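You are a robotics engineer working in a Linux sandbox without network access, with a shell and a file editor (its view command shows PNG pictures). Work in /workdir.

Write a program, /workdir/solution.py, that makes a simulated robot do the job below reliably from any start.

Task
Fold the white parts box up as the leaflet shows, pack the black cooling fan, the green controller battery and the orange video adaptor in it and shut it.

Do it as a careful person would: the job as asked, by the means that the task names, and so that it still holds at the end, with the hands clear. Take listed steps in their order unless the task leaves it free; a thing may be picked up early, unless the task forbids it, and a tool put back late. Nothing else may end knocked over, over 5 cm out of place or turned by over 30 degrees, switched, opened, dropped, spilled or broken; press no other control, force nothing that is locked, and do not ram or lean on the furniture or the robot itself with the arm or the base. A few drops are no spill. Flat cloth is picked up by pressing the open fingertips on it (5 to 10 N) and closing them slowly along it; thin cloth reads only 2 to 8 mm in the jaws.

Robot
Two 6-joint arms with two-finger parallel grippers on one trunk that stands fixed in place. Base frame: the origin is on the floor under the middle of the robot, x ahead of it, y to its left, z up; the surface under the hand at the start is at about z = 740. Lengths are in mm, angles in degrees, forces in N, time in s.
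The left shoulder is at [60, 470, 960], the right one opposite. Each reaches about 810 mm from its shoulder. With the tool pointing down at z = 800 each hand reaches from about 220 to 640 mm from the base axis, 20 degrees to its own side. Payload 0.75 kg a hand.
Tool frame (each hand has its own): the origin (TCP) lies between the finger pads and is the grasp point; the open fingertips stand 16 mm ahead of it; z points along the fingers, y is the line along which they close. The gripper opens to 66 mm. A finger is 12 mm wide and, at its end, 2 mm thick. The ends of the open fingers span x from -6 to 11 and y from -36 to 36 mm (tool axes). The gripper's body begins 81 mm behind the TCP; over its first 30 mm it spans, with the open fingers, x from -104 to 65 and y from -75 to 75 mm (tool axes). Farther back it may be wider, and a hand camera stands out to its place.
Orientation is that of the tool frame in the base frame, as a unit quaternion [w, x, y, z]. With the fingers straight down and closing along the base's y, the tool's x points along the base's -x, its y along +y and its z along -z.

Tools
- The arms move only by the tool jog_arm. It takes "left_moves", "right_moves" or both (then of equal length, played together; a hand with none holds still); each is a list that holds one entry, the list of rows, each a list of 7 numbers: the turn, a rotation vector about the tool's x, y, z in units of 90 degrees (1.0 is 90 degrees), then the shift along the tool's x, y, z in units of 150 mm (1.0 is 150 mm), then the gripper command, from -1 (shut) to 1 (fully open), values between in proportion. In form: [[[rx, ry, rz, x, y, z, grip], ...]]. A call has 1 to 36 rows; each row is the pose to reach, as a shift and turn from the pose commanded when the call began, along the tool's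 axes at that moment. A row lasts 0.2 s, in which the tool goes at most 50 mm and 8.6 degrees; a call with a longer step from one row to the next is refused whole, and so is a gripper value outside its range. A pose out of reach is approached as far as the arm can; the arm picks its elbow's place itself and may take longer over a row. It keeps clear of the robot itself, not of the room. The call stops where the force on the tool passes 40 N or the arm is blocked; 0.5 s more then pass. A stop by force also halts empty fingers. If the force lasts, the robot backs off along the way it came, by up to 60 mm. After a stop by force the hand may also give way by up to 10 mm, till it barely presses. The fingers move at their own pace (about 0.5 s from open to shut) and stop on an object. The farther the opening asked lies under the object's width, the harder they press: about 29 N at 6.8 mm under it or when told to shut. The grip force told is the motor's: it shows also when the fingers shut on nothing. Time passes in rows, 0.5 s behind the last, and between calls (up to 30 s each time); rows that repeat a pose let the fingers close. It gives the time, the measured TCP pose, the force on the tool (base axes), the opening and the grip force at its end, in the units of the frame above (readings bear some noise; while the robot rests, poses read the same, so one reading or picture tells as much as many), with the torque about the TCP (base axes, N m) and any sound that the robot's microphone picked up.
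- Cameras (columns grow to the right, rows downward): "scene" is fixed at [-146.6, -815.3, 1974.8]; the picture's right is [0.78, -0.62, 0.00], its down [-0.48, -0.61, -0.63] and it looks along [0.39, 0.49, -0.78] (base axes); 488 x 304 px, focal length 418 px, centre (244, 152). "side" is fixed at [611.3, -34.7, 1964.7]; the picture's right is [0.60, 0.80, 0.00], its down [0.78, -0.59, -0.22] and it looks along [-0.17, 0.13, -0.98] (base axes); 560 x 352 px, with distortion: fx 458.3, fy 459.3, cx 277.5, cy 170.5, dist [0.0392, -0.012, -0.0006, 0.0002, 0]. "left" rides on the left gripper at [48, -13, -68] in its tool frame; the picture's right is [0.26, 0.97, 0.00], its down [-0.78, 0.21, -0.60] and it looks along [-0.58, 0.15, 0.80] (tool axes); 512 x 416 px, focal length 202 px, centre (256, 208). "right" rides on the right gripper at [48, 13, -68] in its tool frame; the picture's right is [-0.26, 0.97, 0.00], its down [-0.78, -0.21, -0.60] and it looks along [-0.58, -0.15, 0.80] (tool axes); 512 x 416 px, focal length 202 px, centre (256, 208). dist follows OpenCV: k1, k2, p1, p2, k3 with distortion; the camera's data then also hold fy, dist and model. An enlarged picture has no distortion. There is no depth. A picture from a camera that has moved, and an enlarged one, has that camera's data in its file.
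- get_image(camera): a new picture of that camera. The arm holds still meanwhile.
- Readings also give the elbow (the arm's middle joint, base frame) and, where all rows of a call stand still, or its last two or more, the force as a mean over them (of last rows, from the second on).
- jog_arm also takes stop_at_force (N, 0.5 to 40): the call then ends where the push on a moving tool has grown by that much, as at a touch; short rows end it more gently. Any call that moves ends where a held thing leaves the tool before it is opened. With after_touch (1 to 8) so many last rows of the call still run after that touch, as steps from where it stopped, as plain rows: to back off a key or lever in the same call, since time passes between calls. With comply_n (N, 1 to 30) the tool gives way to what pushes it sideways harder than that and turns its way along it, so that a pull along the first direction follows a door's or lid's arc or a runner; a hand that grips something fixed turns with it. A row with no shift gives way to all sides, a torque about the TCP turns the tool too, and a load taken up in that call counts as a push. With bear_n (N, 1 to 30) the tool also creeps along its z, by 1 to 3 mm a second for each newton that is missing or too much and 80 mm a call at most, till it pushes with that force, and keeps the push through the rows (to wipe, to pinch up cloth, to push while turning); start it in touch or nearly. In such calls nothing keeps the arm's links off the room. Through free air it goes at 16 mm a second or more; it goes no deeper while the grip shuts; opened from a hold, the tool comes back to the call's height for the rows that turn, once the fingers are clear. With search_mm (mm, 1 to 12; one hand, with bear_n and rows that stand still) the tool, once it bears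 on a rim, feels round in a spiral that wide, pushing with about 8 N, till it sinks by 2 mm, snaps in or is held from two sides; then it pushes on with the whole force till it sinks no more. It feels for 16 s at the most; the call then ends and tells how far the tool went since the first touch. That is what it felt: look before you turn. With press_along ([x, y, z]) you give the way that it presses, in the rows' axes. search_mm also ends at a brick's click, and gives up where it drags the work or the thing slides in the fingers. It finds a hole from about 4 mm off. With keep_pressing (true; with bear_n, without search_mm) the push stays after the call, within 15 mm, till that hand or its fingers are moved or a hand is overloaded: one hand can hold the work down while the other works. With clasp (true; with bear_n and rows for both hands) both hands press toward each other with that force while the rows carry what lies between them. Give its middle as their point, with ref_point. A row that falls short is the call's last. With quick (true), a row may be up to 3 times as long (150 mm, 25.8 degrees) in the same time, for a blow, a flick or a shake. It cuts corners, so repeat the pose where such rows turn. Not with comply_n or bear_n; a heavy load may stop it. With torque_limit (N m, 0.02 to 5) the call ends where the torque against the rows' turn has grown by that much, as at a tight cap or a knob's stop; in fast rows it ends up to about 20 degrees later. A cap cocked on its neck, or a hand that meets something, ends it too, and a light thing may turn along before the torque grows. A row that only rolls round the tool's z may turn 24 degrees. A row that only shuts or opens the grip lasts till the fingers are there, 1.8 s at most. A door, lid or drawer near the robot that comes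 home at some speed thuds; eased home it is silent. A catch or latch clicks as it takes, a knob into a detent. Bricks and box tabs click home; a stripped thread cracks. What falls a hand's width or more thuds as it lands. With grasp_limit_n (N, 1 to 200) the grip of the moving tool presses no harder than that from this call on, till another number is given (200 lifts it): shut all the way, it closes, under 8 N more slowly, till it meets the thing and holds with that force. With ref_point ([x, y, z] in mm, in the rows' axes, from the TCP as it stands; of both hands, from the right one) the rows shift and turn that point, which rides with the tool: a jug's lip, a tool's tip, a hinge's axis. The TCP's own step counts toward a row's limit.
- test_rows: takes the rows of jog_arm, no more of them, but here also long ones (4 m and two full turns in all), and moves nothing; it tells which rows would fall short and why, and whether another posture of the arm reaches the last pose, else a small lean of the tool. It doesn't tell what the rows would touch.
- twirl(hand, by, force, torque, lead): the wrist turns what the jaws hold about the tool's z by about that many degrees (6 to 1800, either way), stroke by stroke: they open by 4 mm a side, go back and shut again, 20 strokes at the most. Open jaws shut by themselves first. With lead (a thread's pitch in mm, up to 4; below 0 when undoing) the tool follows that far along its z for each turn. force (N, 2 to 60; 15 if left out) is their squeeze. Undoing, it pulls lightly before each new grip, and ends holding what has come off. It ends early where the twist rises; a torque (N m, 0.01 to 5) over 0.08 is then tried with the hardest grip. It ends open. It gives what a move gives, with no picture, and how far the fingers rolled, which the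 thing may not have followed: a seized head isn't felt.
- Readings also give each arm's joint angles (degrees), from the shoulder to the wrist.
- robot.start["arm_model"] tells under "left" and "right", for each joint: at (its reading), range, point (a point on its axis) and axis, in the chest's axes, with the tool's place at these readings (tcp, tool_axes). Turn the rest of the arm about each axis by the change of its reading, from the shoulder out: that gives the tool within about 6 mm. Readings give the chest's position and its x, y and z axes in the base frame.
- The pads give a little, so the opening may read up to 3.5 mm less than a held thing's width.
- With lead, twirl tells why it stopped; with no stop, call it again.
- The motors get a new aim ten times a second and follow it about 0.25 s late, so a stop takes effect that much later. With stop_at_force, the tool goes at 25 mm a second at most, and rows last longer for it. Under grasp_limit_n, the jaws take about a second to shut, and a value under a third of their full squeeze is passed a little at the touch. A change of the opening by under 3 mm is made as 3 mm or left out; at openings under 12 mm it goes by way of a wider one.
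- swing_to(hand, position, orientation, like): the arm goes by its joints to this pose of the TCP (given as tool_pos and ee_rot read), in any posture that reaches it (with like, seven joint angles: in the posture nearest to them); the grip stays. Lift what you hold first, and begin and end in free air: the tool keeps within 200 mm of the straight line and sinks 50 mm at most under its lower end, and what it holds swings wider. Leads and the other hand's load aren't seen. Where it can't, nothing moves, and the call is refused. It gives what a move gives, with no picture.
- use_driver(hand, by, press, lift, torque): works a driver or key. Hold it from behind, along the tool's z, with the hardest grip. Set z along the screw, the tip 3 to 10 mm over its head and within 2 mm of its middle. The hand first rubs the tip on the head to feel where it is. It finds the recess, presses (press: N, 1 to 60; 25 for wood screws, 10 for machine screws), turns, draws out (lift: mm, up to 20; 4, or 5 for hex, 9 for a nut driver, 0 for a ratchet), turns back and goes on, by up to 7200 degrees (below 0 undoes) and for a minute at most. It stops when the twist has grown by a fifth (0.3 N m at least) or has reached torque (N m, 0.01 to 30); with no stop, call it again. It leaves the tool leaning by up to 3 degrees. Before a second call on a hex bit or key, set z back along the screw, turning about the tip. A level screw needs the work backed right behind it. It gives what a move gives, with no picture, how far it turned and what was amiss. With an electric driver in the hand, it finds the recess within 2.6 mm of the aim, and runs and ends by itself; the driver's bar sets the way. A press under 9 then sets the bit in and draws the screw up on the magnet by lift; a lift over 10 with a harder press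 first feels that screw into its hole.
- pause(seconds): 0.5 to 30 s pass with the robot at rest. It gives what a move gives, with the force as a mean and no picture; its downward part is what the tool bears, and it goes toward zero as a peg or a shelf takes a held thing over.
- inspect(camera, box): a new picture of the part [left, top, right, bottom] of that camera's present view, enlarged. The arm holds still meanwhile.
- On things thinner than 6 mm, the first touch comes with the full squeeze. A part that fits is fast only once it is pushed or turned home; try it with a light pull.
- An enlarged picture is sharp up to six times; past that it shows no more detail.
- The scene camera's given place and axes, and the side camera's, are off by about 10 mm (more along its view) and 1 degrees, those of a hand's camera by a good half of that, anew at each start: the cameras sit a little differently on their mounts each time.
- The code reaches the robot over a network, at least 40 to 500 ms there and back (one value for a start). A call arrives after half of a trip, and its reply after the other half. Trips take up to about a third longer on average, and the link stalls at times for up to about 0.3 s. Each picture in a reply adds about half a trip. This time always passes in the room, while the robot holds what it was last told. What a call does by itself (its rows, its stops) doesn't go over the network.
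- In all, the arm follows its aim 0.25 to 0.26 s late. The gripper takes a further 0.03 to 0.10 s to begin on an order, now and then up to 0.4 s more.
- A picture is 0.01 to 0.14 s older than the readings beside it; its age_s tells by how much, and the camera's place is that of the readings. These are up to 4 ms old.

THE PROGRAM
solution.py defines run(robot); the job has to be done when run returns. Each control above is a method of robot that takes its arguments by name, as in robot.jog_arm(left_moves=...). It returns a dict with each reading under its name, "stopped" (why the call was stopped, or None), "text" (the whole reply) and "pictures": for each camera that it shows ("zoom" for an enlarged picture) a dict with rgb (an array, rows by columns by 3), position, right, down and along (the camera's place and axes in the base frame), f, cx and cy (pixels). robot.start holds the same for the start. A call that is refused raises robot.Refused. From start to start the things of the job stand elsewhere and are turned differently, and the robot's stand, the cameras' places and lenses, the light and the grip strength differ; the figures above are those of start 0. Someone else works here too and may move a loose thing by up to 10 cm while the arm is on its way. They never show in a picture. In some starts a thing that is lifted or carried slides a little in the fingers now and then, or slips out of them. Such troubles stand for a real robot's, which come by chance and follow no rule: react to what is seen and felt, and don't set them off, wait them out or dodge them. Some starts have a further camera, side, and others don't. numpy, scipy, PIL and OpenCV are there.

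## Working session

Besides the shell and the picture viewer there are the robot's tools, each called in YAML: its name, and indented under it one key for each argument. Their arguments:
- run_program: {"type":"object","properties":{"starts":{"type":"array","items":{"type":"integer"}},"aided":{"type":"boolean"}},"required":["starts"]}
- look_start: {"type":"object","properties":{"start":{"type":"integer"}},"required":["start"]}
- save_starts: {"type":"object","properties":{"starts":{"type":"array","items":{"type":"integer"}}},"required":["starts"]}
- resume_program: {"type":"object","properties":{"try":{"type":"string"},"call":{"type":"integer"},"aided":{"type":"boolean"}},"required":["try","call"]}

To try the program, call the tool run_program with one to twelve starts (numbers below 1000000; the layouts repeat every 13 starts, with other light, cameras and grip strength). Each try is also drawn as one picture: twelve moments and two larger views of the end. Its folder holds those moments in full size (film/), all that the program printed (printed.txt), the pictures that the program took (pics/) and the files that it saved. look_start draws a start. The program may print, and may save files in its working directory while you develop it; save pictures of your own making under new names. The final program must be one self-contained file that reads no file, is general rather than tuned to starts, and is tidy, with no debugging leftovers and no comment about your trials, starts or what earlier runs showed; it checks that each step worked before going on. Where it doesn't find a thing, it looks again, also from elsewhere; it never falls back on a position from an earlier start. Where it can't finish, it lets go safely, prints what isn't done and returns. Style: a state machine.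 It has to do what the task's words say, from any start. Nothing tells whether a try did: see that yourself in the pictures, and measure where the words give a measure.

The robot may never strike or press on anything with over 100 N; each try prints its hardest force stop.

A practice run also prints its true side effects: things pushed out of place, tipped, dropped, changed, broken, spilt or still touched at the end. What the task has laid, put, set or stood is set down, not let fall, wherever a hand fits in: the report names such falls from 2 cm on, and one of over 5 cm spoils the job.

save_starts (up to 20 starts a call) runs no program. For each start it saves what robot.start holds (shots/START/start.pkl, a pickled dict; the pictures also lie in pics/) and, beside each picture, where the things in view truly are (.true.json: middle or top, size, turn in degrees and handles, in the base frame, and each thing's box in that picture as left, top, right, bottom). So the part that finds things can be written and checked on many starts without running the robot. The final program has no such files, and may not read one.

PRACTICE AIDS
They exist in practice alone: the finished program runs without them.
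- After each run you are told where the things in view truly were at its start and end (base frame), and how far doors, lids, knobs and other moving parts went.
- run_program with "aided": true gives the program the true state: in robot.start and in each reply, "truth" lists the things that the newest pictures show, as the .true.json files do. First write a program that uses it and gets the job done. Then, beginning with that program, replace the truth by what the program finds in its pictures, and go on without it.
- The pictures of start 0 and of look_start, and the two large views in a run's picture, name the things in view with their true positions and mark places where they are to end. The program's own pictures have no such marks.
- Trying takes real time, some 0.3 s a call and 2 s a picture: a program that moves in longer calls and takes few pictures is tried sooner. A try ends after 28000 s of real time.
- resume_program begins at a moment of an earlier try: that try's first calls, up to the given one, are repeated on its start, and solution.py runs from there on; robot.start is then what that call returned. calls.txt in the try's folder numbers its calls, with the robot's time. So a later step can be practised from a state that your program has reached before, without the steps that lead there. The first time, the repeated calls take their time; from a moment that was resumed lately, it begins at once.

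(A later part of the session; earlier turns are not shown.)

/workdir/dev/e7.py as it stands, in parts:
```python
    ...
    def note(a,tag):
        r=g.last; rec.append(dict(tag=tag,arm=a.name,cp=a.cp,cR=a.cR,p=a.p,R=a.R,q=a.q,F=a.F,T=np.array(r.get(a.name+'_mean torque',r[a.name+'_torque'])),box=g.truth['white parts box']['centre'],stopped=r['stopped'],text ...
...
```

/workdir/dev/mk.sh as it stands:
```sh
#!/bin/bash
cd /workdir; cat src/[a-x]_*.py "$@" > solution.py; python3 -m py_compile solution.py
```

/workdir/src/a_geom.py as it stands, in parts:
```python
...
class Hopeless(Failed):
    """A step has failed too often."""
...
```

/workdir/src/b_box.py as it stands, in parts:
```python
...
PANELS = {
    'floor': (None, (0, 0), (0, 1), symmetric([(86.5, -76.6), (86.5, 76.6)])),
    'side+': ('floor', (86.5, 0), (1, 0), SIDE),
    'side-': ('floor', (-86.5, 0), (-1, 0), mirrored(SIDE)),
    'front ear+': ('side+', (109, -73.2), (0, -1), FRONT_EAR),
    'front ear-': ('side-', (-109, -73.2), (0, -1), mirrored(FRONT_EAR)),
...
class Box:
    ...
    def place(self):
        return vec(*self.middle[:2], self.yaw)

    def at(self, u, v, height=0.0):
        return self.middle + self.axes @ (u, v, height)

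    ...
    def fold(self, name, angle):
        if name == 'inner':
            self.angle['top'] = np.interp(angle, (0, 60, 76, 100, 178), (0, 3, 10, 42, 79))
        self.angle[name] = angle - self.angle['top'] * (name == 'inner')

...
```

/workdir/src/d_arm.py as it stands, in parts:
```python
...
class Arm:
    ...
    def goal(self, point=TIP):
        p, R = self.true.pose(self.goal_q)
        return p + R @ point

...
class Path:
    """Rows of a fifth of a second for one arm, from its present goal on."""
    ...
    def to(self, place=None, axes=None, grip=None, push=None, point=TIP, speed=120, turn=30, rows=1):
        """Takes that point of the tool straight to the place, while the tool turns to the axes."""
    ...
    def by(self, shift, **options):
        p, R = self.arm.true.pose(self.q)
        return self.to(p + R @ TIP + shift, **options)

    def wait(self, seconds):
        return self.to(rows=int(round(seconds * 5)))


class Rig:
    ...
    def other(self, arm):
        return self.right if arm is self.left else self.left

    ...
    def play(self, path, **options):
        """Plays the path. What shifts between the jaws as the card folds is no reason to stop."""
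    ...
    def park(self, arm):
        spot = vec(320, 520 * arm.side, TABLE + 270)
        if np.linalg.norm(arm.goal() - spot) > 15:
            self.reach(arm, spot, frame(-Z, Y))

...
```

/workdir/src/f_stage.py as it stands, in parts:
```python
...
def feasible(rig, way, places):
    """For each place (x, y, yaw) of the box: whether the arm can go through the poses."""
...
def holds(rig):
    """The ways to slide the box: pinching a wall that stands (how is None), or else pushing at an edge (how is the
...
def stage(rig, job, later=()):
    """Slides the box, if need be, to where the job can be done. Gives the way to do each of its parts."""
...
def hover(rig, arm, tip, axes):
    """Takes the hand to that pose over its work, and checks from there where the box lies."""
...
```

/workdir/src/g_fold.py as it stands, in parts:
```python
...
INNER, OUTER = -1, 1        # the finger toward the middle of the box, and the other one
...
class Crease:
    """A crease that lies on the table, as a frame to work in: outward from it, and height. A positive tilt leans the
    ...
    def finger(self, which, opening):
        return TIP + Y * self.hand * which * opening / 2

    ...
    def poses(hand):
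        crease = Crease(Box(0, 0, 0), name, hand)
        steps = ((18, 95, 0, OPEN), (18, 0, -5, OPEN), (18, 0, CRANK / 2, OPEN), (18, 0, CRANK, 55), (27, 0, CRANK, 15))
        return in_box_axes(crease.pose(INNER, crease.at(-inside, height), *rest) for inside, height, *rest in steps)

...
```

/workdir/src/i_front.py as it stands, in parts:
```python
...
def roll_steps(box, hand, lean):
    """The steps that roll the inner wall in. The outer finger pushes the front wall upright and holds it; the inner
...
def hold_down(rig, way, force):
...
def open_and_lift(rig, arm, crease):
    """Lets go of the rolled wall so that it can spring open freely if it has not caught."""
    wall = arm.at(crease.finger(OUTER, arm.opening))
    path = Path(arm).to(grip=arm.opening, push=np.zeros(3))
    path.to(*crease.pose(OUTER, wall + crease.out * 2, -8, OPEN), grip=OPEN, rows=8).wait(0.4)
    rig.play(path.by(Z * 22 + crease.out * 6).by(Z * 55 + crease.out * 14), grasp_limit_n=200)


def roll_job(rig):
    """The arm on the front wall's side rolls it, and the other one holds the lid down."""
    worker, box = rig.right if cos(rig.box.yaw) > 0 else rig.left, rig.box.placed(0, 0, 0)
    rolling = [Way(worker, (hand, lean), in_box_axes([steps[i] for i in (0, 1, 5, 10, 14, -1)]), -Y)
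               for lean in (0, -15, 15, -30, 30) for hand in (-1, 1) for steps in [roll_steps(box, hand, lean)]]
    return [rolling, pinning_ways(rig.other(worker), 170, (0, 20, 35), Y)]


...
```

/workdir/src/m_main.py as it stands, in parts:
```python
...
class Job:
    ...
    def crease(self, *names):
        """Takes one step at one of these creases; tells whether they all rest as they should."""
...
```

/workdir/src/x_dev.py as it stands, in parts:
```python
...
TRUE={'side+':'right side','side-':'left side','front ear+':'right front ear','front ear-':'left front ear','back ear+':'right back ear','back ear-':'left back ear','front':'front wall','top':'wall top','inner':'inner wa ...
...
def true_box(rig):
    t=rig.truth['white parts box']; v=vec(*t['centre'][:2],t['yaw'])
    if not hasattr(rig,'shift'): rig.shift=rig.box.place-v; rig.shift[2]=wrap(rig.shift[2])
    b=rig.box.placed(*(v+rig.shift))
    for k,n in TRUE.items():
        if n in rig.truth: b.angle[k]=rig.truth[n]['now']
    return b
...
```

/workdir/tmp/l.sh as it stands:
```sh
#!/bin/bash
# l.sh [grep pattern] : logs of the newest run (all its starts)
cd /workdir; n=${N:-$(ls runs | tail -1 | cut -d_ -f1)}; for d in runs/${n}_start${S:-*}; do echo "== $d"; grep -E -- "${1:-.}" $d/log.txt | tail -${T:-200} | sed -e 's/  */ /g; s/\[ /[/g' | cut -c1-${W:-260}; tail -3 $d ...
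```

```bash
cd /workdir && S=1 T=600 W=230 tmp/l.sh | grep -v "hov n" | awk '/STATE fold_front/{f=1} f' | grep -E "^==|---|pinched|rocked|pressed|cranked|folded|MISHAP|!!|WRONG|REJ|STATE roll|level|closed" | cut -c1-220 | head -70
```

```text
780s #304 --- front left -1 at 0: [417, 279, 742] -18 
787s level -1.3 -1.4 gap 0.0
793s #310 closed: [418, 279, 741] -18 inner=85 | l e[0.6 2.4 -0. ] F[0 0 25] w63.9 g8.1
798s #311 cranked: [418, 283, 741] -18 side-=73 front ear+=74 front ear-=75 front=52 top=6 inner=89 | l e[-1.1 1. -1.2] F[0 -8 20] w55.4 g7.6
810s #316 --- front left -1 at 21: [417, 287, 742] -19 
823s #321 closed: [418, 289, 741] -19 | l e[-0.8 1.5 -0.1] F[-3 1 26] w65.5 g7.8
832s #322 cranked: [418, 289, 741] -19 side+=71 side-=71 front ear+=95 front ear-=95 front=86 inner=71 | l e[0.5 1.3 -1.3] F[-6 -4 22] w49.1 g8.0
838s STATE roll_in #325 cpu 94
838s #325 --- slide left pinch [-94.3 0. 24.6] to [405. 75. 10.]: [417, 290, 742] -20 
866s see #332 n456 0.72 d[0.2 0.5] -0.5 side-=80-0 inner=74+5 REJECTED []
874s #334 --- roll right (-1, -30): [394, 81, 742] 11 side-=80 front ear-=77
 !! #343 stopped in row 33 (right hand): the force on the tool passed its limit at 40 N F[0.9 0.3 4.2] [3.2 4.8 -0.2]
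902s MISHAP stopped in row 33 (right hand): the force on the tool passed its limit at 40 N (the readings are from after the stop); the commanded pose is now the measured one
902s STATE roll_in #346 cpu 107
924s #356 --- roll right (-1, -30): [397, 104, 742] 11 side+=76 side-=76 front ear+=77 front=53 inner=79
956s #366 pinched: [402, 109, 741] 13 front ear+=107 front ear-=107 front=93 top=11 | r e[5.1 13.9 35.3] F[-2 -6 21] w0.0 g19.9 || e[-0.2 4.9 -1.4] F[-2 3 19]
962s #368 rocked: [402, 109, 741] 13 inner=82 | r e[5.3 14.1 34.4] F[-9 -16 33] w0.0 g19.8 || e[-0. 4.9 -1.4] F[0 1 20]
973s see #371 n425 0.80 d[2. 0.4] -0.2 side+=76+2 side-=80-0 front ear+=107-27 front=53+14 inner=82+101 WRONG
999s #374 pressed: [402, 109, 742] 13 front ear+=75 front ear-=75 front=14 top=6 inner=122 | r e[3.9 -0.4 -39.9] F[2 1 6] w0.0 g22.6 || e[-0.4 4.6 -1.2] F[0 2 20]
1002s #376 pressed: [402, 109, 741] 13 side+=78 front=12 inner=126 | r e[5.8 7. -7.4] F[-9 -13 21] w0.0 g22.2 || e[-0.1 4.9 -1.4] F[0 2 19]
1010s #381 pressed: [402, 109, 742] 13 front ear+=68 front ear-=69 front=27 top=3 inner=78 | r e[0.3 -1.9 -46.5] F[-9 -12 11] w0.0 g22.8 || e[-0.2 4.7 -1.2] F[0 2 18]
 !! #383 stopped in row 7 (right hand): the force on the tool passed its limit at 40 N F[-1.3 1.4 1.8] [5.1 9.2 1.7]
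1013s #383 pressed: [403, 109, 742] 13 | r e[3.4 6.3 -2.8] F[5 9 2] w0.0 g0.0 || e[-0.4 4.7 -1.2] F[-1 1 2]
1022s #388 pressed: [402, 108, 742] 13 side-=85 front ear-=58 front=13 | r e[1.3 4. -28.2] F[-2 -6 11] w0.0 g0.1 || e[-0.5 4.4 -1. ] F[-1 1 1]
1026s #390 pressed: [402, 108, 742] 13 t1 side-=92 front ear-=41 back=-2 | r e[11.3 9.8 -15. ] F[-1 -5 20] w0.0 g0.1 || e[-0.4 4.3 -1. ] F[0 1 0]
1034s #395 pressed: [402, 108, 742] 13 front ear-=55 front=17 | r e[-0. -2. -46.5] F[-6 -11 10] w0.0 g0.1 || e[-0.4 4.5 -1.1] F[0 0 1]
1037s #397 pressed: [410, 121, 742] 14 side-=80 front ear-=52 | r e[8.8 13.7 -0.5] F[-8 -13 27] w0.0 g0.0 || e[-0.4 4.7 -1.1] F[-1 0 0]
1048s see #404 n423 0.73 d[2.2 1.1] -0.4 front ear+=68+29 front=17+48 inner=81+102 WRONG
1060s see #406 n370 0.68 d[1.2 0.9] -0.3 front ear+=68+29 front=17+47 inner=81+102 REJECTED ['inner']
1071s see #408 n393 0.70 d[1.3 0.9] -0.5 front ear+=68+25 front=17+45 inner=81+102 REJECTED ['inner']
1071s STATE roll_in #408 cpu 147
1071s #408 --- slide left pinch [92.2 35. 25.2] to [405. 75. 10.]: [410, 121, 742] 14 front ear-=55
1096s see #416 n364 0.76 d[0.4 1.2] -0.3 side+=79-1 front ear+=68+25 front=17+45 inner=81+101 WRONG
1096s #416 --- roll right (-1, -30): [415, 85, 742] 11 
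1116s see #425 n448 0.66 d[0.5 0.3] -0.3 front ear+=68+27 front=17+45 inner=81+102 REJECTED []
1122s see #427 n455 0.67 d[0.8 1. ] 0.1 front ear+=68+25 front=17+47 inner=81+103 REJECTED []
1130s see #429 n455 0.73 d[0.6 0.8] -0.1 front ear+=68+23 front=17+47 inner=81+102 WRONG
1154s #435 pinched: [415, 85, 742] 11 front ear-=65 | r e[-19.4 10.6 -6.4] F[-5 -10 3] w0.0 g20.6 || e[0.4 4.8 -1.2] F[-1 1 19]
1159s #437 rocked: [415, 85, 742] 11 front ear-=55 front=15 | r e[-7.3 -6.3 -15.3] F[-6 -12 7] w0.0 g20.3 || e[0.4 4.8 -1.2] F[-1 0 20]
1165s see #440 n308 0.60 d[-0.4 1.3] -0.2 side+=79-1 side-=80+1 front ear+=68+20 front ear-=55+35 front=15+29 inner=82+47 REJECTED ['front', 'inner', 'side-']
1184s see #442 n414 0.70 d[0.9 0.2] -0.3 side+=79-1 side-=80-0 front ear-=55+37 front=15+32 inner=82+98 REJECTED ['front']
1203s see #444 n507 0.76 d[2.3 -0.2] -0.3 side+=79-2 side-=80-1 front ear-=55+37 front=15+54 inner=82+97 REJECTED ['front', 'inner']
1218s #447 pressed: [415, 85, 742] 11 | r e[-0.9 -0.7 -46.6] F[-6 -9 12] w0.0 g21.2 || e[0.5 4.8 -1.2] F[1 -1 18]
1221s #449 pressed: [415, 85, 742] 11 | r e[4.2 5.3 -0.5] F[-11 -14 21] w0.0 g21.3 || e[0.8 5.7 -1.4] F[3 -1 17]
1230s #454 pressed: [416, 85, 742] 11 | r e[0.2 -0.8 -46.4] F[-8 -10 10] w0.0 g21.6 || e[0.6 5.6 -1.2] F[2 -1 16]
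1233s #456 pressed: [419, 88, 742] 12 | r e[8.1 7.4 -0.6] F[-9 -10 23] w0.0 g21.7 || e[1.3 7.6 -1.3] F[2 1 18]
1242s #461 pressed: [420, 88, 742] 12 side-=72 front ear-=28 front=11 inner=76 | r e[-1.7 2. -39.5] F[-2 -1 6] w0.0 g21.2 || e[1. 7.4 -1.1] F[0 1 18]
1245s #463 pressed: [420, 88, 742] 12 side-=66 front=14 inner=73 | r e[5.7 12.3 -6.8] F[-4 -5 22] w0.0 g21.7 || e[1.2 7.5 -1.2] F[4 -1 18]
1253s #468 pressed: [420, 88, 742] 12 front ear-=48 | r e[0.6 0.3 -46.6] F[-4 -8 11] w0.0 g21.3 || e[1.1 7.5 -1.1] F[3 0 16]
1257s #470 pressed: [421, 89, 742] 13 | r e[7.1 8.3 -0.7] F[-14 -20 30] w0.0 g20.9 || e[1.6 8.2 -1.7] F[2 2 18]
1273s see #477 n404 0.66 d[0.9 0.1] -0.3 front ear-=48+45 front=15+56 inner=75+109 REJECTED ['inner']
1290s see #479 n409 0.74 d[1.3 -0.2] -0.1 front ear-=48+47 front=15+50 inner=75+108 REJECTED ['inner']
1305s see #481 n521 0.75 d[1.9 -0.8] -0.4 front ear-=48+45 front=15+47 inner=75+108 REJECTED ['inner']
1305s STATE roll_in #481 cpu 225
1323s #484 --- wing+ left 1 at 0: [421, 89, 742] 13 
1330s level 4.8 4.9 gap -0.0
1335s #489 closed: [421, 89, 742] 13 | l e[-1.5 3.2 -0.8] F[-1 1 3] w0.0 g0.0
1342s see #492 n410 0.81 d[0.4 0.8] -0.4 front ear-=48+46 front=15+47 inner=75+109 wing+=0+1 WRONG
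1348s #494 --- wing+ left 1 at 1: [421, 89, 742] 13 
1354s level 3.9 3.3 gap 0.0
1359s #499 closed: [421, 89, 742] 13 | l e[-1.2 3. -0.5] F[-1 1 3] w0.0 g0.1
1367s see #502 n364 0.81 d[0.1 0.8] -0.4 front ear-=48+48 front=15+48 inner=75+106 wing+=0-2 WRONG
1374s #504 --- wing+ left 1 at 0: [421, 89, 742] 13 
1380s level 4.8 4.0 gap 0.0
1385s #509 closed: [421, 89, 742] 13 | l e[-1.3 2.4 -1.4] F[-5 2 2] w0.0 g0.1
1397s see #512 n471 0.79 d[-0.4 0.2] -0.5 front ear-=48+48 front=15+49 inner=75+105 wing+=0-0 WRONG
1407s #514 --- wing+ left 1 at 0: [421, 89, 742] 13 
1415s level 4.6 4.2 gap 0.2
1420s #520 closed: [421, 89, 742] 13 | l e[-0.7 4.8 -0.4] F[4 -1 0] w0.0 g22.6
1427s see #523 n404 0.80 d[0.5 0.6] -0.4 front ear-=48+48 front=15+49 inner=75+105 wing+=0+0 WRONG
```

```bash
cd /workdir && N=083 S=0 T=600 W=230 tmp/l.sh | grep -v "hov n" | grep -E -A12 -- "--- roll" | cut -c1-220 | head -40; ls runs | tail -40 | tr '\n' ' '; ls dev | tr '\n' ' '
```

```text
978s #381 --- roll right (-1, -30): [378, 118, 742] 10 side+=79 front=47
986s #384 held: [378, 118, 741] 10 | l e[-0.3 1.5 -0.9] F[4 -4 19] w0.0 g23.2
989s see #386 s0 n168 0.82 d[-1.7 -0. ] 0.8 
 !! #389 stopped in row 30 (right hand): the held thing left the tool; the commanded pose is now the measured one F[0.5 -0.7 5.6] [-1.5 -2.7 0. ]
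 !! #393 stopped in row 14 (right hand): the held thing left the tool; the commanded pose is now the measured one F[0.5 -0.5 5.4] [-1.1 -4.9 0.9]
1011s #398 pinched: [379, 119, 742] 11 side-=88 front ear+=90 front ear-=90 front=90 top=72 inner=108 | r e[-3. 2.6 0.7] F[2 2 2] w8.3 g24.4 || e[-0.3 2.8 -1.1] F[2 0 19]
 !! #400 heard: click, click F[1.3 -0.8 19.8] [-2.3 -3.1 10.7]
1016s #400 rocked: [378, 119, 741] 11 top=80 inner=101 | r e[-2.8 2.3 -0.9] F[-2 -3 11] w8.8 g28.9 || e[-0.2 2.7 -1.1] F[1 -1 20]
1022s see #403 s28 n95 0.20 d[22. -21.6] 0.2 side+=79-9 side-=89+6 front=90+17 inner=179+0 REJECTED
1022s see #403 s130 n117 0.26 d[100.9 11.7] -7.3 side+=79-11 side-=89+2 front=90-2 inner=179+2 REJECTED
1033s see #405 s28 n311 0.54 d[-0.2 -6.8] 0.0 side+=89-1 side-=89+0 back ear+=81+7 front=90-1 inner=179-8 REJECTED
1033s see #405 s130 n306 0.54 d[-0. -6.8] 0.1 side+=89-1 side-=89+0 back ear+=81+7 front=90-1 inner=179-8 REJECTED
1046s see #407 s28 n185 0.37 d[0.3 -29.8] -0.1 side+=89+0 side-=89-1 front ear+=90-8 front ear-=90-26 back ear+=81-18 back ear-=76+29 front=90-2 inner=179-17 REJECTED
055_start1 056_start1 057_start1 058_start1 059_start1 060_start1 061_start1 062_start1 063_start1 064_start1 065_start1 066_start1 067_start1 068_start1 069_start1 070_start1 071_start1 072_start1 073_start1 074_start1 075_start1 076_start1 077_start1 078_start1 079_start1 080_start1 081_start1 082_start1 083_start0 083_start1 083_start2 083_start4 083_start9 084_start0 085_start6 086_start0 086_start1 086_start2 086_start4 086_start9 body.py dry.py e1.py e10.py e11.py e12.py e2.py e3.py e4.py e5.py e6.py e7.py e8.py e9.py f1.py f10.py f11.py f12.py f13.py f14.py f15.py f16.py f2.py f3.py f4.py f5.py f6.py f7.py f8.py f9.py g1.py g2.py kin.py lib.py mk.sh model.py none.py 
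```

```bash
cd /workdir && cat src/j_lid.py src/k_pack.py
```

```text
# ---------------------------------------------------------------- the lid

def on_lid(box, back, lid, u, along, inward):
    """The point so far along the lid from its crease and so far to its inner side, for these angles."""
    return box.at(u, 76.6 + 45.1 * cos(back) + along * cos(back + lid) - inward * sin(back + lid),
                  CARD / 2 + 45.1 * sin(back) + along * sin(back + lid) + inward * cos(back + lid))


def lid_turn(box):
    """How far the lid has turned from the table."""
    return box.angle['back'] + box.angle['lid']


def lift_steps(box, side, hand):
    """The steps that lift the lid off the table by one of its wings, and let it come to rest."""
    def step(angle, opening, inward=14):
        axes = leaning(box, np.interp(angle, (0, 70), (10, -15)), hand)
        return on_lid(box, angle, 0, 82 * side, 75 + angle / 70, inward), axes, opening, np.zeros(3)

    first = max(0, box.angle['back'])
    angles = [*np.linspace(first, 70, 8), 58, 46, 38]
    return [step(first, 30, 75), step(first, 30), *(step(angle, 0) for angle in angles), step(38, 30), step(38, 30, 80)]


def pushing(box, hand, turn):
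    """The pose in which the fingers stand behind the lid when it has turned that far from the table."""
    back = np.interp(turn, (0, 60, 100), (0, 60, 91))
    along, inward = np.interp(turn, (50, 110), (105, 65)), np.interp(turn, (90, 170), (-6, -2))
    return on_lid(box, back, turn - back, 0, along, inward), leaning(box, np.interp(turn, (50, 120), (50, 35)), hand)


def push_steps(box, hand, last):
    """The steps that take the hand behind the lid and push it till it has turned that far from the table."""
    first = min(lid_turn(box), last)
    tip, axes = pushing(box, hand, first)
    edge = box.local(on_lid(box, box.angle['back'], box.angle['lid'], 0, 143, 0))
    behind = box.at(0, max(edge[1], box.local(tip)[1]) + 22, tip[2] - TABLE - 12)
    poses = [(behind + Z * 90, axes), (behind, axes)]
    poses += [pushing(box, hand, turn) for turn in np.linspace(first, last, int((last - first) / 8) + 2)]
    return [(*pose, 50, np.zeros(3)) for pose in poses]


def pushing_ways(rig, first, last):
    box = Box(0, 0, 0)
    box.fold('back', first)
    return [Way(rig.left, hand, in_box_axes([*steps[:2], *steps[:1:-4][::-1]]), Y)
            for hand in (-1, 1) for steps in [push_steps(box, hand, last)]]


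def raise_job(rig):
    """The left hand lifts the lid and pushes it up while the right one holds the floor down."""
    lifting = [Way(rig.left, how, in_box_axes(lift_steps(Box(0, 0, 0), *how)[::3]), Y)
               for how in itertools.product((-1, 1), (1, -1))]
    pinning = [way for way in pinning_ways(rig.right, -15, (-25, -15), -Y) if way.poses[0][1][0, 1] < 0]
    return [lifting, pushing_ways(rig, 16, 102), pinning]


def raise_back(rig, later):
    """Folds the back wall up, with the lid on it."""
    arm, (lifting, pushes, pinning) = rig.left, stage(rig, raise_job(rig), later)
    rig.log(f'--- raise {lifting.how} {pushes.how}')
    rig.park(rig.right)
    hover(rig, arm, *lift_steps(rig.box, *lifting.how)[0][:2])
    hold_down(rig, pinning, 17)
    if rig.box.angle['back'] < 12:
        rig.doubts = {'back': (0, 40)}
        follow(rig, arm, lift_steps(rig.box, *lifting.how), grasp_limit_n=8)
        rig.log('lifted', arm)
        rig.box.fold('back', 17)
        survey(rig, arm)
    if rig.box.angle['back'] >= 12:
        steps, rig.doubts = push_steps(rig.box, pushes.how, 102), {'back': (10, 64), 'lid': (-4, 20)}
        follow(rig, arm, steps, grasp_limit_n=200)
        rig.log('up', arm)
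        path = Path(arm).wait(1)
        for tip, axes, *_ in [*steps[-2:2:-1], *steps[1::-1]]:
            path.to(tip, axes)
        rig.play(path)
        rig.box.fold('back', 40)
    let_up(rig, rig.right)
    rig.park(rig.right)
    survey(rig, arm)


def tucking(box):
    """The right hand's poses for shutting: as a stop at the front wall, ahead of the flap, pushing it in, and holding
    it in."""
    low, high = leaning(box, -45, 1), leaning(box, -13, 1)
    return [(box.at(0, -82, 30), low), (box.at(0, -105, 58), high), (box.at(0, -71, 58), high), (box.at(0, -71, 48), high)]


def shut_job(rig):
    """The left hand pushes the lid over while the right one tucks the flap in."""
    return [pushing_ways(rig, 38, 180)[:1], [Way(rig.right, None, in_box_axes(tucking(Box(0, 0, 0))), -Y)]]


def shut_lid(rig):
    """Pushes the lid over, bends the flap in behind the front wall, and presses the lid down."""
    (left, right), ((_, hand, *_), _) = rig.arms, stage(rig, shut_job(rig))
    rig.log('--- shut')
    rig.park(left)
    stop, axes = tucking(rig.box)[0]
    hover(rig, right, stop + rig.box.axes @ (0, -35, 50), axes)
    box, back = rig.box, rig.box.axes @ -Y
    (stop, _), ahead, (bent, _), (held, _) = tucking(box)
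    rig.play(Path(right).to(stop + back * 15, grip=50).to(stop, speed=40))
    rig.doubts = {'back': (40, 94), 'lid': (0, 98)}
    follow(rig, left, push_steps(box, hand, 159), grasp_limit_n=200)
    rig.log('over', left)
    rig.play(Path(right).by(back * 23 + Z * 5, speed=60).to(*ahead))
    for short in (14, 6, 0):
        rig.go(right, bent + back * short, speed=20)
        rig.insist(right)
        rig.log('flap', right)
    rig.go(left, *pushing(box, hand, 164), rows=3)
    rig.play(Path(right).to(held, speed=20).to(push=-8 * Z))
    rig.log('pinned', right)
    rig.play(Path(left).to(*pushing(box, hand, 168), rows=3).wait(0.4).to(*pushing(box, hand, 173), rows=3).wait(0.4))
    rig.log('entered', left)
    right.trim = np.zeros(6)
    rig.play(Path(right).to(push=np.zeros(3)).by(back * 6 + Z * 3).by(back * 40).by(Z * 40))
    for turn in range(176, 190, 2):
        rig.play(Path(left).to(*pushing(box, hand, turn), rows=2).wait(0.2))
        rig.log(f'down {turn} {left.at()[2] - TABLE:.1f}', left)
        if left.at()[2] < TABLE + 50.5:
            break
    rig.play(Path(left).wait(2).by(Z * 80, speed=50))
    box.angle.update({'back': 90, 'lid': 90, 'flap': 90, 'wing+': 90, 'wing-': 90})
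    rig.park(right)
    survey(rig, left)


# ---------------------------------------------------------------- moving the things

# A hold on a thing: the arm, the yaw that the hand takes it to have, how far the hand leans back along that yaw, and
# which way round the hand is.
Grip = collections.namedtuple('Grip', 'arm yaw lean hand')


def holding(middle, grip):
    """The pose of a hand that holds a thing across its width."""
    along = rot(Z, grip.yaw) @ X
    axes = frame(along * sin(grip.lean) - Z * cos(grip.lean), np.cross(Z, along) * grip.hand)
    return middle + Z * (3 + 4 * sin(grip.lean)) + along * (4 - 10 * (grip.lean > 30)) * sin(grip.lean), axes


def obstacles(rig, item):
    """The other things, and what stands up of the box, as spheres."""
    box = rig.box.spheres()
    return np.vstack([box[box[:, 2] > TABLE + 8]] + [other.spheres() for other in rig.items.values() if other.name != item.name])


def gripping(rig, item, middle, grip, opening):
    """The posture in which the hand holds the thing there, if it has room to come and go; else None."""
    arm, (tip, axes) = grip.arm, holding(middle, grip)
    if np.linalg.norm(tip - 216 * axes[:, 2] - arm.true.points[1]) > FULL_STRETCH:
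        return None
    postures, things = [arm.posture(tip + Z * lift, axes) for lift in (0, 35, 75)], obstacles(rig, item)
    for q in postures:
        if q is None or arm.true.margin(q) < 4 or q[4] < 12:
            return None
        if gap(arm.spheres(q, opening)[:-16], things) < -2 or rig.room_gap(arm, *arm.true.pose(q)) < 6:
            return None
    return postures[0]


def grips(rig, item, arms, skews=(0,)):
    """The holds that can be had on the thing where it lies, with their postures, the plainest first."""
    for skew, lean, arm, turn, hand in itertools.product(skews, range(0, 41, 10), arms, range(0, 360, item.symmetry), (1, -1)):
        grip = Grip(arm, item.yaw + turn + skew, lean, hand)
        q = gripping(rig, item, item.middle, grip, OPEN if skew else item.width + 18)
        if q is not None:
            yield grip, q


def approach(rig, name, choose):
    """Brings a hand over the thing and looks at it from there, till it lies where the hand expects it.
    choose: gives the grip for the thing, and where to take it; or None."""
    for _ in range(5):
        item = rig.items[name]
        choice = choose(item)
        if choice is None:
            return None
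        arm, (tip, axes) = choice[0].arm, holding(item.middle, choice[0])
        rig.park(rig.other(arm))
        rig.open(arm)
        rig.reach(arm, tip + Z * 75, axes)
        if name not in note_items(rig, rig.view(arm)):
            find_thing(rig, name)
            rig.park(rig.other(arm))
            rig.reach(arm, tip + Z * 75, axes)
        now = rig.items[name]
        turned = wrap(now.yaw - item.yaw, item.symmetry)
        if np.linalg.norm(now.middle - item.middle) < 8 and abs(turned) < 8:
            return choice[0]._replace(yaw=choice[0].yaw + turned), *choice[1:]
    raise Failed(f'the {name} does not stay where it is')


def carrying_height(rig, item, arm, poses):
    """The least height at which the hand takes the thing from one pose to the other, clear of all else."""
    things = obstacles(rig, item)
    for lift in (26, 58, 110, 180):
        start, end = (arm.posture(tip + Z * lift, axes) for tip, axes in poses)
        if start is not None and end is not None:
            load = np.c_[(item.spheres()[:, :3] - poses[0][0]) @ poses[0][1] + TIP, item.spheres()[:, 3]]
            for q in np.linspace(start, end, 25):
                p, R = arm.true.pose(q)
                carried = np.c_[p + load[:, :3] @ R.T, load[:, 3]]
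                if gap(carried, things) < 1 or carried[:, 2].min() < TABLE + 25 or rig.clearance(arm, q, things, item.width) < 0:
                    break
            else:
                return lift
    raise Unreachable(f'there is no clear way for the {item.name}')


def carry(rig, name, grip, middle, yaw):
    """Takes the thing up, and sets it down there with the hand at that yaw."""
    item, arm = rig.items[name], grip.arm
    (tip, axes), (goal, goal_axes) = poses = holding(item.middle, grip), holding(middle, grip._replace(yaw=yaw))
    lift, skew = carrying_height(rig, item, arm, poses), abs(wrap(grip.yaw - item.yaw, item.symmetry))
    opening = OPEN if skew > 5 else item.width + 18
    rig.log(f'--- carry {name} {arm.name} lean {grip.lean} skew {skew:.0f} lift {lift} to {middle[:2]}')
    rig.play(Path(arm).to(tip + Z * 30, axes, grip=opening).to(tip, speed=50).wait(0.2))
    rig.play(Path(arm).to(grip=0).wait(0.6).by(Z * 12, speed=50), grasp_limit_n=20)
    rig.log('taken', arm)
    held = -6 < arm.opening - item.width < 3 + skew / 2
    if held:
        rig.play(Path(arm).to(tip + Z * lift).swing(arm.posture(goal + Z * lift, goal_axes)))
        rig.log('carried', arm)
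        if arm.opening > item.width - 10:
            rig.play(Path(arm).to(goal + Z * 6, speed=70).to(goal - Z, speed=25).wait(0.2))
            rig.log('down', arm)
            rig.items[name] = Item(name, *middle[:2], yaw + item.yaw - grip.yaw, middle[2] - TABLE)
    else:
        rig.go(arm, tip, speed=50)
    path = Path(arm).to(grip=max(arm.opening, item.width) + 10).wait(0.6)
    rig.play(path.by(Z * np.clip(TABLE + 80 - arm.goal()[2], 0, 80), speed=90).to(grip=OPEN).wait(0.4), grasp_limit_n=200)
    if name not in note_items(rig, rig.view(arm)):
        find_thing(rig, name)


def free_spots(rig, item, arm):
    """Spots on the table, clear of the box and of all that shows there, the best for laying a thing aside first."""
    wanted = vec(330, -250 if arm is rig.right else -110, TABLE)
    spots = np.array([wanted + (x, y, 0) for x in range(-45, 151, 15) for y in range(-75, 166, 15)])
    disc = np.array([(x, y, 0) for x in range(-42, 43, 3) for y in range(-42, 43, 3) if np.hypot(x, y) < 43])
    postures = viewpoints(rig, arm, wanted + (40, 30, 0), 280, 380, 20)
    postures.sort(key=lambda q: apart(q, arm.q) / 1000 - np.mean(arm.foreseen(q).sample(arm.open_view.usable, arm.foreseen(q).project(spots), 0)))
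    for view in visit(rig, arm, postures, 1):
        busy = np.float32((np.linalg.norm(view.slope, axis=2) > 0.5) | (view.usable == 0))
        costs = 4000 * (1 - view.sample(1 - busy, view.project(spots[:, None] + disc), 0).mean(1))
        costs += np.linalg.norm(spots - wanted, axis=1)
        others = [other.middle for other in rig.items.values() if other.name != item.name]
        return [spot for spot in spots[np.argsort(costs)] if all(np.linalg.norm(spot - other) > 88 for other in others)
                and distance_to(Item(item.name, *spot[:2], 0), footprint(rig.box), rig.box.place) > 55]
    return []


def clear_away(rig, name):
    """Lays a thing aside, where the right hand reaches it well and it is not in the box's way."""
    spots = {}

    def choose(item):
        for skews, arm in itertools.product(((0, 15, -15), (28, -28, 40, -40)), (rig.right, rig.left)):
            for grip, q in itertools.islice(grips(rig, item, [arm], skews), 4):
                if arm not in spots:
                    rig.park(rig.other(arm))
                    spots[arm] = free_spots(rig, item, arm)
                for spot, turn in itertools.product(spots[arm][:120], (0, 30, -30, 60, -60, 90, -90)):
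                    there = gripping(rig, item, spot, grip._replace(yaw=grip.yaw + turn), item.width + 10)
                    if there is not None and np.abs(there - q).max() < 130:
                        return grip, spot, grip.yaw + turn
        return None

    choice = approach(rig, name, choose)
    if choice is None:
        raise Failed(f'no hand can lay the {name} aside')
    carry(rig, name, *choice)


def pack_job(rig):
    """The right hand sets each thing into its place."""
    def way(slot, grip):
        tip, axes = holding(vec(*slot, CARD), grip)
        return Way(rig.right, None, [(tip + Z * lift, axes) for lift in (0, 75)], -Y)

    return [[way(slot, Grip(rig.right, 90, lean, hand)) for lean in range(0, most + 1, 10) for hand in (1, -1)]
            for *_, slot, most in THINGS.values()]


def in_its_place(item, box):
    return np.linalg.norm(box.local(item.middle)[:2] - item.slot) < 12 and abs(wrap(item.yaw - box.yaw - 90, item.symmetry)) < 20


def pack(rig, name):
    """Sets a thing into its place in the box, or lays it where it can be taken for that."""
    def choose(item):
        middle, yaw, choices = rig.box.at(*item.slot, CARD), rig.box.yaw + 90, []
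        for grip, q in grips(rig, item, [rig.right]):
            there = gripping(rig, item, middle, grip._replace(yaw=yaw), item.width + 10)
            if there is not None and grip.lean <= item.most_lean:
                choices.append((grip.lean + np.abs(there - q).max() / 10, grip))
        return (min(choices, key=lambda choice: choice[0])[1], middle, yaw) if choices else None

    choice = approach(rig, name, choose)
    if choice is None:
        clear_away(rig, name)
    else:
        carry(rig, name, *choice)
```

```bash
cd /workdir && cat > dev/r1.py <<'EOF'
RESUME=['086_start9/job0392','086_start4/job0344','086_start0/job0276','086_start1/job0325']
def st(rig,tag,arm):
    T=rig.truth; g=lambda k:T[TRUE[k]]['now']; b=true_box(rig); c=Crease(b,'front',CUR[0]); 
    P=[arm.at(c.finger(w,arm.opening))-c.origin for w in (OUTER,INNER)]; e=arm.at()-arm.goal()
    rig.note(f"{tag:6s} s{g('side+'):.0f}/{g('side-'):.0f} e{g('front ear+'):.0f}/{g('front ear-'):.0f} f{g('front'):.0f} t{g('top'):.0f} i{g('inner'):.0f} O({P[0]@c.out:.1f},{P[0][2]:.1f}) I({P[1]@c.out:.1f},{P[1][2]:.1f}) tl{np.degrees(np.arcsin(arm.axes[:,2]@c.out)):.0f} err({e@c.out:.1f},{e[2]:.1f}) F({arm.force@c.out:.0f},{arm.force[2]:.0f}) w{arm.opening} g{arm.squeeze} c{rig.clicks}")
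CUR=[1]
def roll_wall(rig):
    (arm, how, *_), holding = stage(rig, roll_job(rig)); CUR[0]=how[0]
    rig.log(f'--- roll {arm.name} {how}')
    rig.park(arm)
    hold_down(rig, holding, 17)
    hover(rig, arm, *roll_steps(rig.box, *how)[0][:2])
    crease, rig.clicks = Crease(rig.box, 'front', *how), 0
    (above, axes, opening, _), (beside, *_), *steps = roll_steps(rig.box, *how)
    rig.play(Path(arm).to(above,axes,grip=opening).to(beside, speed=80),grasp_limit_n=200)
    try:
        for k,(tip, axes, opening, push) in enumerate(steps):
            rig.play(Path(arm).to(tip, axes, grip=opening, push=push, rows=2 + int(abs(opening - arm.grip) / 4)))
            st(rig,f'{k} {opening:.0f}',arm)
        rig.play(Path(arm).to(grip=0).wait(0.6),grasp_limit_n=7); st(rig,'light',arm)
        rig.play(Path(arm).to(None, crease.axes(6), rows=4).wait(0.4)); st(rig,'+6',arm)
        rig.play(Path(arm).by(-3*Z,rows=3).wait(0.4)); st(rig,'down',arm)
        rig.play(Path(arm).by(-3*Z,rows=3).wait(0.4)); st(rig,'down',arm)
        rig.play(Path(arm).to(None, crease.axes(12), rows=4).wait(0.4)); st(rig,'+12',arm)
        open_and_lift(rig, arm, crease); st(rig,'off',arm)
    except Failed as f: rig.note('failed',f)
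    raise Hopeless('end')
EOF
dev/mk.sh dev/r1.py
```

```text
(no output)
```

resume_program:
  try: "086_start9"
  call: 392
  aided: true

```text
start 9: the program ran to its end; ended at 1006 s after 34 calls; force stops 5, the hardest at 48 N; side effects: none; picture: runs/087_start9/film.png
truly, at the start (base frame, mm): white parts box middle [515.0, 177.0, 741.0], turned 166.0 degrees; black cooling fan middle [688.0, -180.0, 748.0], turned -96.0 degrees; white parts box inside top [515.0, 175.0, 743.0], turned 166.0 degrees; green controller battery middle [473.0, -189.0, 748.0], turned 159.0 degrees; orange video adaptor middle [593.0, -197.0, 748.0], turned 52.0 degrees; white parts box right back ear middle [386.0, 107.0, 741.0], turned to 0.0 degrees (shut 90.0, open 0.0); white parts box right side middle [409.0, 203.0, 741.0], turned to 0.0 degrees (shut 90.0, open 0.0); white parts box right lid wing middle [372.0, 10.0, 741.0], turned to 0.0 degrees (shut 90.0, open 0.0); white parts box back wall middle [492.0, 81.0, 741.0], turned to -0.0 degrees (shut 90.0, open 0.0); white parts box lid middle [469.0, -11.0, 741.0], turned to 0.0 degrees (shut 90.0, open 0.0); white parts box right front ear middle [434.0, 302.0, 741.0], turned to -0.0 degrees (shut 90.0, open 0.0); white parts box lid flap middle [448.0, -98.0, 741.0], turned to 0.0 degrees (shut 90.0, open 0.0); white parts box front wall middle [539.0, 274.0, 741.0], turned to -0.0 degrees (shut 90.0, open 0.0); white parts box left back ear middle [598.0, 55.0, 741.0], turned to 0.0 degrees (shut 90.0, open 0.0); white parts box wall top middle [545.0, 299.0, 741.0], turned to -0.0 degrees (shut 90.0, open 0.0); white parts box left lid wing middle [565.0, -37.0, 741.0], turned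 to 0.0 degrees (shut 90.0, open 0.0)
truly, at the end (base frame, mm): white parts box middle [366.0, 226.0, 741.0], turned 174.0 degrees; black cooling fan middle [335.0, -255.0, 748.0], turned -94.0 degrees; white parts box inside top [366.0, 224.0, 743.0], turned 174.0 degrees; green controller battery middle [473.0, -189.0, 748.0], turned 159.0 degrees; orange video adaptor middle [593.0, -197.0, 748.0], turned 52.0 degrees; white parts box inner wall middle [375.0, 310.0, 798.0], turned to 51.4 degrees (shut 90.0, open 0.0); white parts box wall top middle [376.0, 328.0, 781.0], turned to 38.3 degrees (shut 90.0, open 0.0); white parts box right front ear middle [311.0, 310.0, 769.0], turned to 79.6 degrees (shut 90.0, open 0.0); white parts box front wall middle [375.0, 315.0, 760.0], turned to 53.8 degrees (shut 90.0, open 0.0); green test plug middle [465.0, -388.0, 745.0], turned 90.0 degrees; red test plug middle [495.0, -412.0, 745.0], turned 90.0 degrees; white parts box left front ear middle [438.0, 297.0, 770.0], turned to 78.5 degrees (shut 90.0, open 0.0); yellow test plug middle [525.0, -404.0, 745.0], turned 90.0 degrees; white test plug middle [555.0, -396.0, 745.0], turned 90.0 degrees; white parts box right side middle [275.0, 235.0, 764.0], turned to 79.1 degrees (shut 90.0, open 0.0); black test plug middle [585.0, -388.0, 745.0], turned 90.0 degrees
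truly, parts that move: white parts box right back ear turns from 90 (shut) to 0 (open) degrees: 0 at the start, -9.5 to 141.2 on the way, 81.1 at the end; white parts box right side turns from 90 (shut) to 0 (open) degrees: 0 at the start, 0 to 139 on the way, 79.1 at the end; white parts box right lid wing turns from 90 (shut) to 0 (open) degrees: 0 at the start, 0 to 0.5 on the way, 0.4 at the end; white parts box back wall turns from 90 (shut) to 0 (open) degrees: -0 at the start, -0.1 to 12.9 on the way, 0 at the end; white parts box lid turns from 90 (shut) to 0 (open) degrees: 0 at the start, -0.2 to 0.2 on the way, 0 at the end; white parts box right front ear turns from 90 (shut) to 0 (open) degrees: -0 at the start, -9.6 to 120 on the way, 79.6 at the end; white parts box lid flap turns from 90 (shut) to 0 (open) degrees: 0 at the start, 0 to 0.1 on the way, 0.1 at the end; white parts box front wall turns from 90 (shut) to 0 (open) degrees: -0 at the start, -1.5 to 96.2 on the way, 53.8 at the end
Not done: stopped while rolling the inner wall in: end
```

```bash
cd /workdir; tmp/l.sh
```

```text
== runs/087_start9
952s STATE roll_in #394 cpu 1
956s see #396 n572 0.86 d[0.5 0.3] -0.4 front ear+=70+21 inner=81-4 WRONG
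956s #396 --- roll left (1, 0): [363, 230, 741] 175 
972s #401 held: [364, 233, 742] 175 | r e[0. 2.1 0.3] F[6 8 16] w0.0 g26.0
974s see #403 hov n215 0.96 d[-0.5 1.8] -0.4 
976s 0 66 s74/69 e71/70 f45 t39 i41 O(25.2,26.9) I(-23.8,71.0) tl-42 err(-0.1,-1.2) F(2,-6) w65.9 g0.1 c0
977s 1 66 s74/69 e75/74 f55 t39 i41 O(15.8,33.4) I(-33.3,77.3) tl-42 err(-1.4,-1.1) F(4,-6) w65.9 g0.9 c0
978s 2 66 s74/69 e83/85 f72 t35 i41 O(6.7,36.3) I(-42.5,80.2) tl-42 err(-1.1,-2.1) F(6,-5) w65.9 g0.8 c0
979s 3 66 s74/69 e110/112 f95 t26 i41 O(-5.3,39.2) I(-54.2,83.3) tl-42 err(-2.8,-0.2) F(8,-5) w65.9 g0.1 c0
982s 4 42 s74/69 e111/112 f95 t26 i41 O(-3.9,37.2) I(-35.5,65.6) tl-42 err(-2.7,-2.1) F(3,4) w42.5 g1.1 c0
983s 5 41 s74/69 e112/112 f95 t26 i42 O(-2.7,32.7) I(-32.6,59.6) tl-42 err(-3.1,-0.3) F(2,7) w40.3 g1.6 c0
984s 6 43 s74/69 e114/115 f96 t27 i45 O(-1.8,27.5) I(-34.3,57.2) tl-42 err(-2.8,1.9) F(5,15) w44.0 g3.8 c0
985s 7 42 s74/69 e115/116 f96 t27 i46 O(0.8,29.3) I(-34.7,56.6) tl-37 err(-2.1,6.2) F(3,14) w44.8 g3.9 c0
987s 8 39 s74/69 e116/117 f96 t30 i48 O(-0.9,33.4) I(-34.9,54.3) tl-32 err(-3.4,9.7) F(6,22) w40.0 g3.9 c0
988s 9 36 s74/69 e117/118 f96 t32 i49 O(-1.8,36.8) I(-35.3,53.3) tl-26 err(-4.5,13.5) F(9,32) w37.4 g5.0 c0
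 !! #415 stopped in row 3 (left hand): the force on the tool passed its limit at 48 N F[0.7 0.2 1.4] [4. 6.9 -0.5]
991s failed stopped in row 3 (left hand): the force on the tool passed its limit at 48 N (the readings are from after the stop); the commanded pose is now the measured one
Not done: stopped while rolling the inner wall in: end
```

```bash
cd /workdir && cat > dev/rl.py <<'EOF'
RESUME=['086_start9/job0392','086_start4/job0344','086_start0/job0276','086_start1/job0325']
def st(rig,tag,arm):
    T=rig.truth; g=lambda k:f"{T[TRUE[k]]['now']:.0f}"+'?'*(TRUE[k] not in rig.fresh); b=true_box(rig); c=Crease(b,'front',CUR[0]); 
    P=[arm.at(c.finger(w,arm.opening))-c.origin for w in (OUTER,INNER)]; e=arm.at()-arm.goal()
    rig.note(f"{tag:6s} s{g('side+')}/{g('side-')} e{g('front ear+')}/{g('front ear-')} f{g('front')} t{g('top')} i{g('inner')} O({P[0]@c.out:.1f},{P[0][2]:.1f}) I({P[1]@c.out:.1f},{P[1][2]:.1f}) tl{np.degrees(np.arcsin(arm.axes[:,2]@c.out)):.0f} err({e@c.out:.1f},{e[2]:.1f}) F({arm.force@c.out:.0f},{arm.force[2]:.0f}) w{arm.opening} g{arm.squeeze} c{rig.clicks}")
CUR=[1]
def square_side(rig,name):
    hold=next(h for h in holds(rig) if h.how is None and h.poses[0][0][0]*PANELS[name][1][0]>0 and feasible(rig,h,rig.box.place[None])[0])
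    arm,(tip,axes)=hold.arm,hold.poses[0]
    rig.park(rig.other(arm))
    hover(rig,arm,rig.box.at(*tip)+Z*50,rig.box.axes@axes)
    up=rig.box.at(np.sign(tip[0])*86.5,*tip[1:])
    rig.play(Path(arm).to(grip=44).to(rig.box.at(*tip),speed=80).to(up,grip=0,rows=3).wait(0.6).to(grip=44).wait(0.4).by(Z*50),grasp_limit_n=200)
    rig.log('squared',arm); rig.box.fold(name,79)
EOF
cat > dev/r1.py <<'EOF'
def roll_wall(rig):
    for n in ('side+','side-'): square_side(rig,n)
    (arm, how, *_), holding = stage(rig, roll_job(rig)); CUR[0]=how[0]
    rig.log(f'--- roll {arm.name} {how}')
    rig.park(arm)
    hold_down(rig, holding, 17)
    hover(rig, arm, *roll_steps(rig.box, *how)[0][:2])
    crease, rig.clicks = Crease(rig.box, 'front', *how), 0
    (above, axes, opening, _), (beside, *_), *steps = roll_steps(rig.box, *how)
    rig.play(Path(arm).to(above,axes,grip=opening).to(beside, speed=80),grasp_limit_n=200)
    try:
        for k,(tip, axes, opening, push) in enumerate(steps):
            rig.play(Path(arm).to(tip, axes, grip=opening, push=push, rows=2 + int(abs(opening - arm.grip) / 4)))
            st(rig,f'{k} {opening:.0f}',arm)
        rig.play(Path(arm).to(grip=0).wait(0.6),grasp_limit_n=7); st(rig,'light',arm)
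        rig.play(Path(arm).to(None, crease.axes(6), rows=4).wait(0.4)); st(rig,'+6',arm)
        rig.play(Path(arm).by(-3*Z,rows=3).wait(0.4)); st(rig,'down',arm)
        rig.play(Path(arm).by(-3*Z,rows=3).wait(0.4)); st(rig,'down',arm)
        rig.play(Path(arm).to(None, crease.axes(12), rows=4).wait(0.4)); st(rig,'+12',arm)
        open_and_lift(rig, arm, crease); st(rig,'off',arm)
    except Failed as f: rig.note('failed',f)
    raise Hopeless('end')
EOF
dev/mk.sh dev/rl.py dev/r1.py
```

```text
(no output)
```

resume_program:
  try: "086_start9"
  call: 392
  aided: true

```text
start 9: the program ran to its end; ended at 1029 s after 43 calls; force stops 1, the hardest at 44 N; side effects: none; picture: runs/088_start9/film.png
truly, at the start (base frame, mm): white parts box middle [515.0, 177.0, 741.0], turned 166.0 degrees; black cooling fan middle [688.0, -180.0, 748.0], turned -96.0 degrees; white parts box inside top [515.0, 175.0, 743.0], turned 166.0 degrees; green controller battery middle [473.0, -189.0, 748.0], turned 159.0 degrees; orange video adaptor middle [593.0, -197.0, 748.0], turned 52.0 degrees; white parts box right back ear middle [386.0, 107.0, 741.0], turned to 0.0 degrees (shut 90.0, open 0.0); white parts box right side middle [409.0, 203.0, 741.0], turned to 0.0 degrees (shut 90.0, open 0.0); white parts box right lid wing middle [372.0, 10.0, 741.0], turned to 0.0 degrees (shut 90.0, open 0.0); white parts box back wall middle [492.0, 81.0, 741.0], turned to -0.0 degrees (shut 90.0, open 0.0); white parts box lid middle [469.0, -11.0, 741.0], turned to 0.0 degrees (shut 90.0, open 0.0); white parts box right front ear middle [434.0, 302.0, 741.0], turned to -0.0 degrees (shut 90.0, open 0.0); white parts box lid flap middle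 [448.0, -98.0, 741.0], turned to 0.0 degrees (shut 90.0, open 0.0); white parts box front wall middle [539.0, 274.0, 741.0], turned to -0.0 degrees (shut 90.0, open 0.0); white parts box left back ear middle [598.0, 55.0, 741.0], turned to 0.0 degrees (shut 90.0, open 0.0); white parts box wall top middle [545.0, 299.0, 741.0], turned to -0.0 degrees (shut 90.0, open 0.0); white parts box left lid wing middle [565.0, -37.0, 741.0], turned to 0.0 degrees (shut 90.0, open 0.0)
truly, at the end (base frame, mm): white parts box middle [366.0, 228.0, 741.0], turned 175.0 degrees; black cooling fan middle [335.0, -255.0, 748.0], turned -94.0 degrees; white parts box inside top [366.0, 227.0, 743.0], turned 175.0 degrees; green controller battery middle [473.0, -189.0, 748.0], turned 159.0 degrees; orange video adaptor middle [593.0, -197.0, 748.0], turned 52.0 degrees; white parts box inner wall middle [374.0, 314.0, 797.0], turned to 51.5 degrees (shut 90.0, open 0.0); white parts box wall top middle [376.0, 332.0, 781.0], turned to 39.3 degrees (shut 90.0, open 0.0); white parts box right front ear middle [311.0, 312.0, 769.0], turned to 79.5 degrees (shut 90.0, open 0.0); white parts box front wall middle [375.0, 318.0, 760.0], turned to 52.6 degrees (shut 90.0, open 0.0); green test plug middle [465.0, -388.0, 745.0], turned 90.0 degrees; red test plug middle [495.0, -412.0, 745.0], turned 90.0 degrees; white parts box left front ear middle [437.0, 301.0, 770.0], turned to 78.0 degrees (shut 90.0, open 0.0); yellow test plug middle [525.0, -404.0, 745.0], turned 90.0 degrees; white test plug middle [555.0, -396.0, 745.0], turned 90.0 degrees; white parts box right side middle [276.0, 237.0, 764.0], turned to 79.5 degrees (shut 90.0, open 0.0); black test plug middle [585.0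, -388.0, 745.0], turned 90.0 degrees
truly, parts that move: white parts box right back ear turns from 90 (shut) to 0 (open) degrees: 0 at the start, 0 to 81.1 on the way, 81.1 at the end; white parts box right side turns from 90 (shut) to 0 (open) degrees: 0 at the start, 0 to 79.5 on the way, 79.5 at the end; white parts box right lid wing turns from 90 (shut) to 0 (open) degrees: 0 at the start, 0 to 0.4 on the way, 0.4 at the end; white parts box back wall turns from 90 (shut) to 0 (open) degrees: -0 at the start, -0.1 to 3.9 on the way, 0 at the end; white parts box lid turns from 90 (shut) to 0 (open) degrees: 0 at the start, -0.2 to 0.7 on the way, -0 at the end; white parts box right front ear turns from 90 (shut) to 0 (open) degrees: -0 at the start, -0 to 112.8 on the way, 79.5 at the end; white parts box lid flap turns from 90 (shut) to 0 (open) degrees: 0 at the start, 0 to 0.1 on the way, 0.1 at the end; white parts box front wall turns from 90 (shut) to 0 (open) degrees: -0 at the start, -0 to 94.9 on the way, 52.6 at the end
Not done: stopped while rolling the inner wall in: end
```

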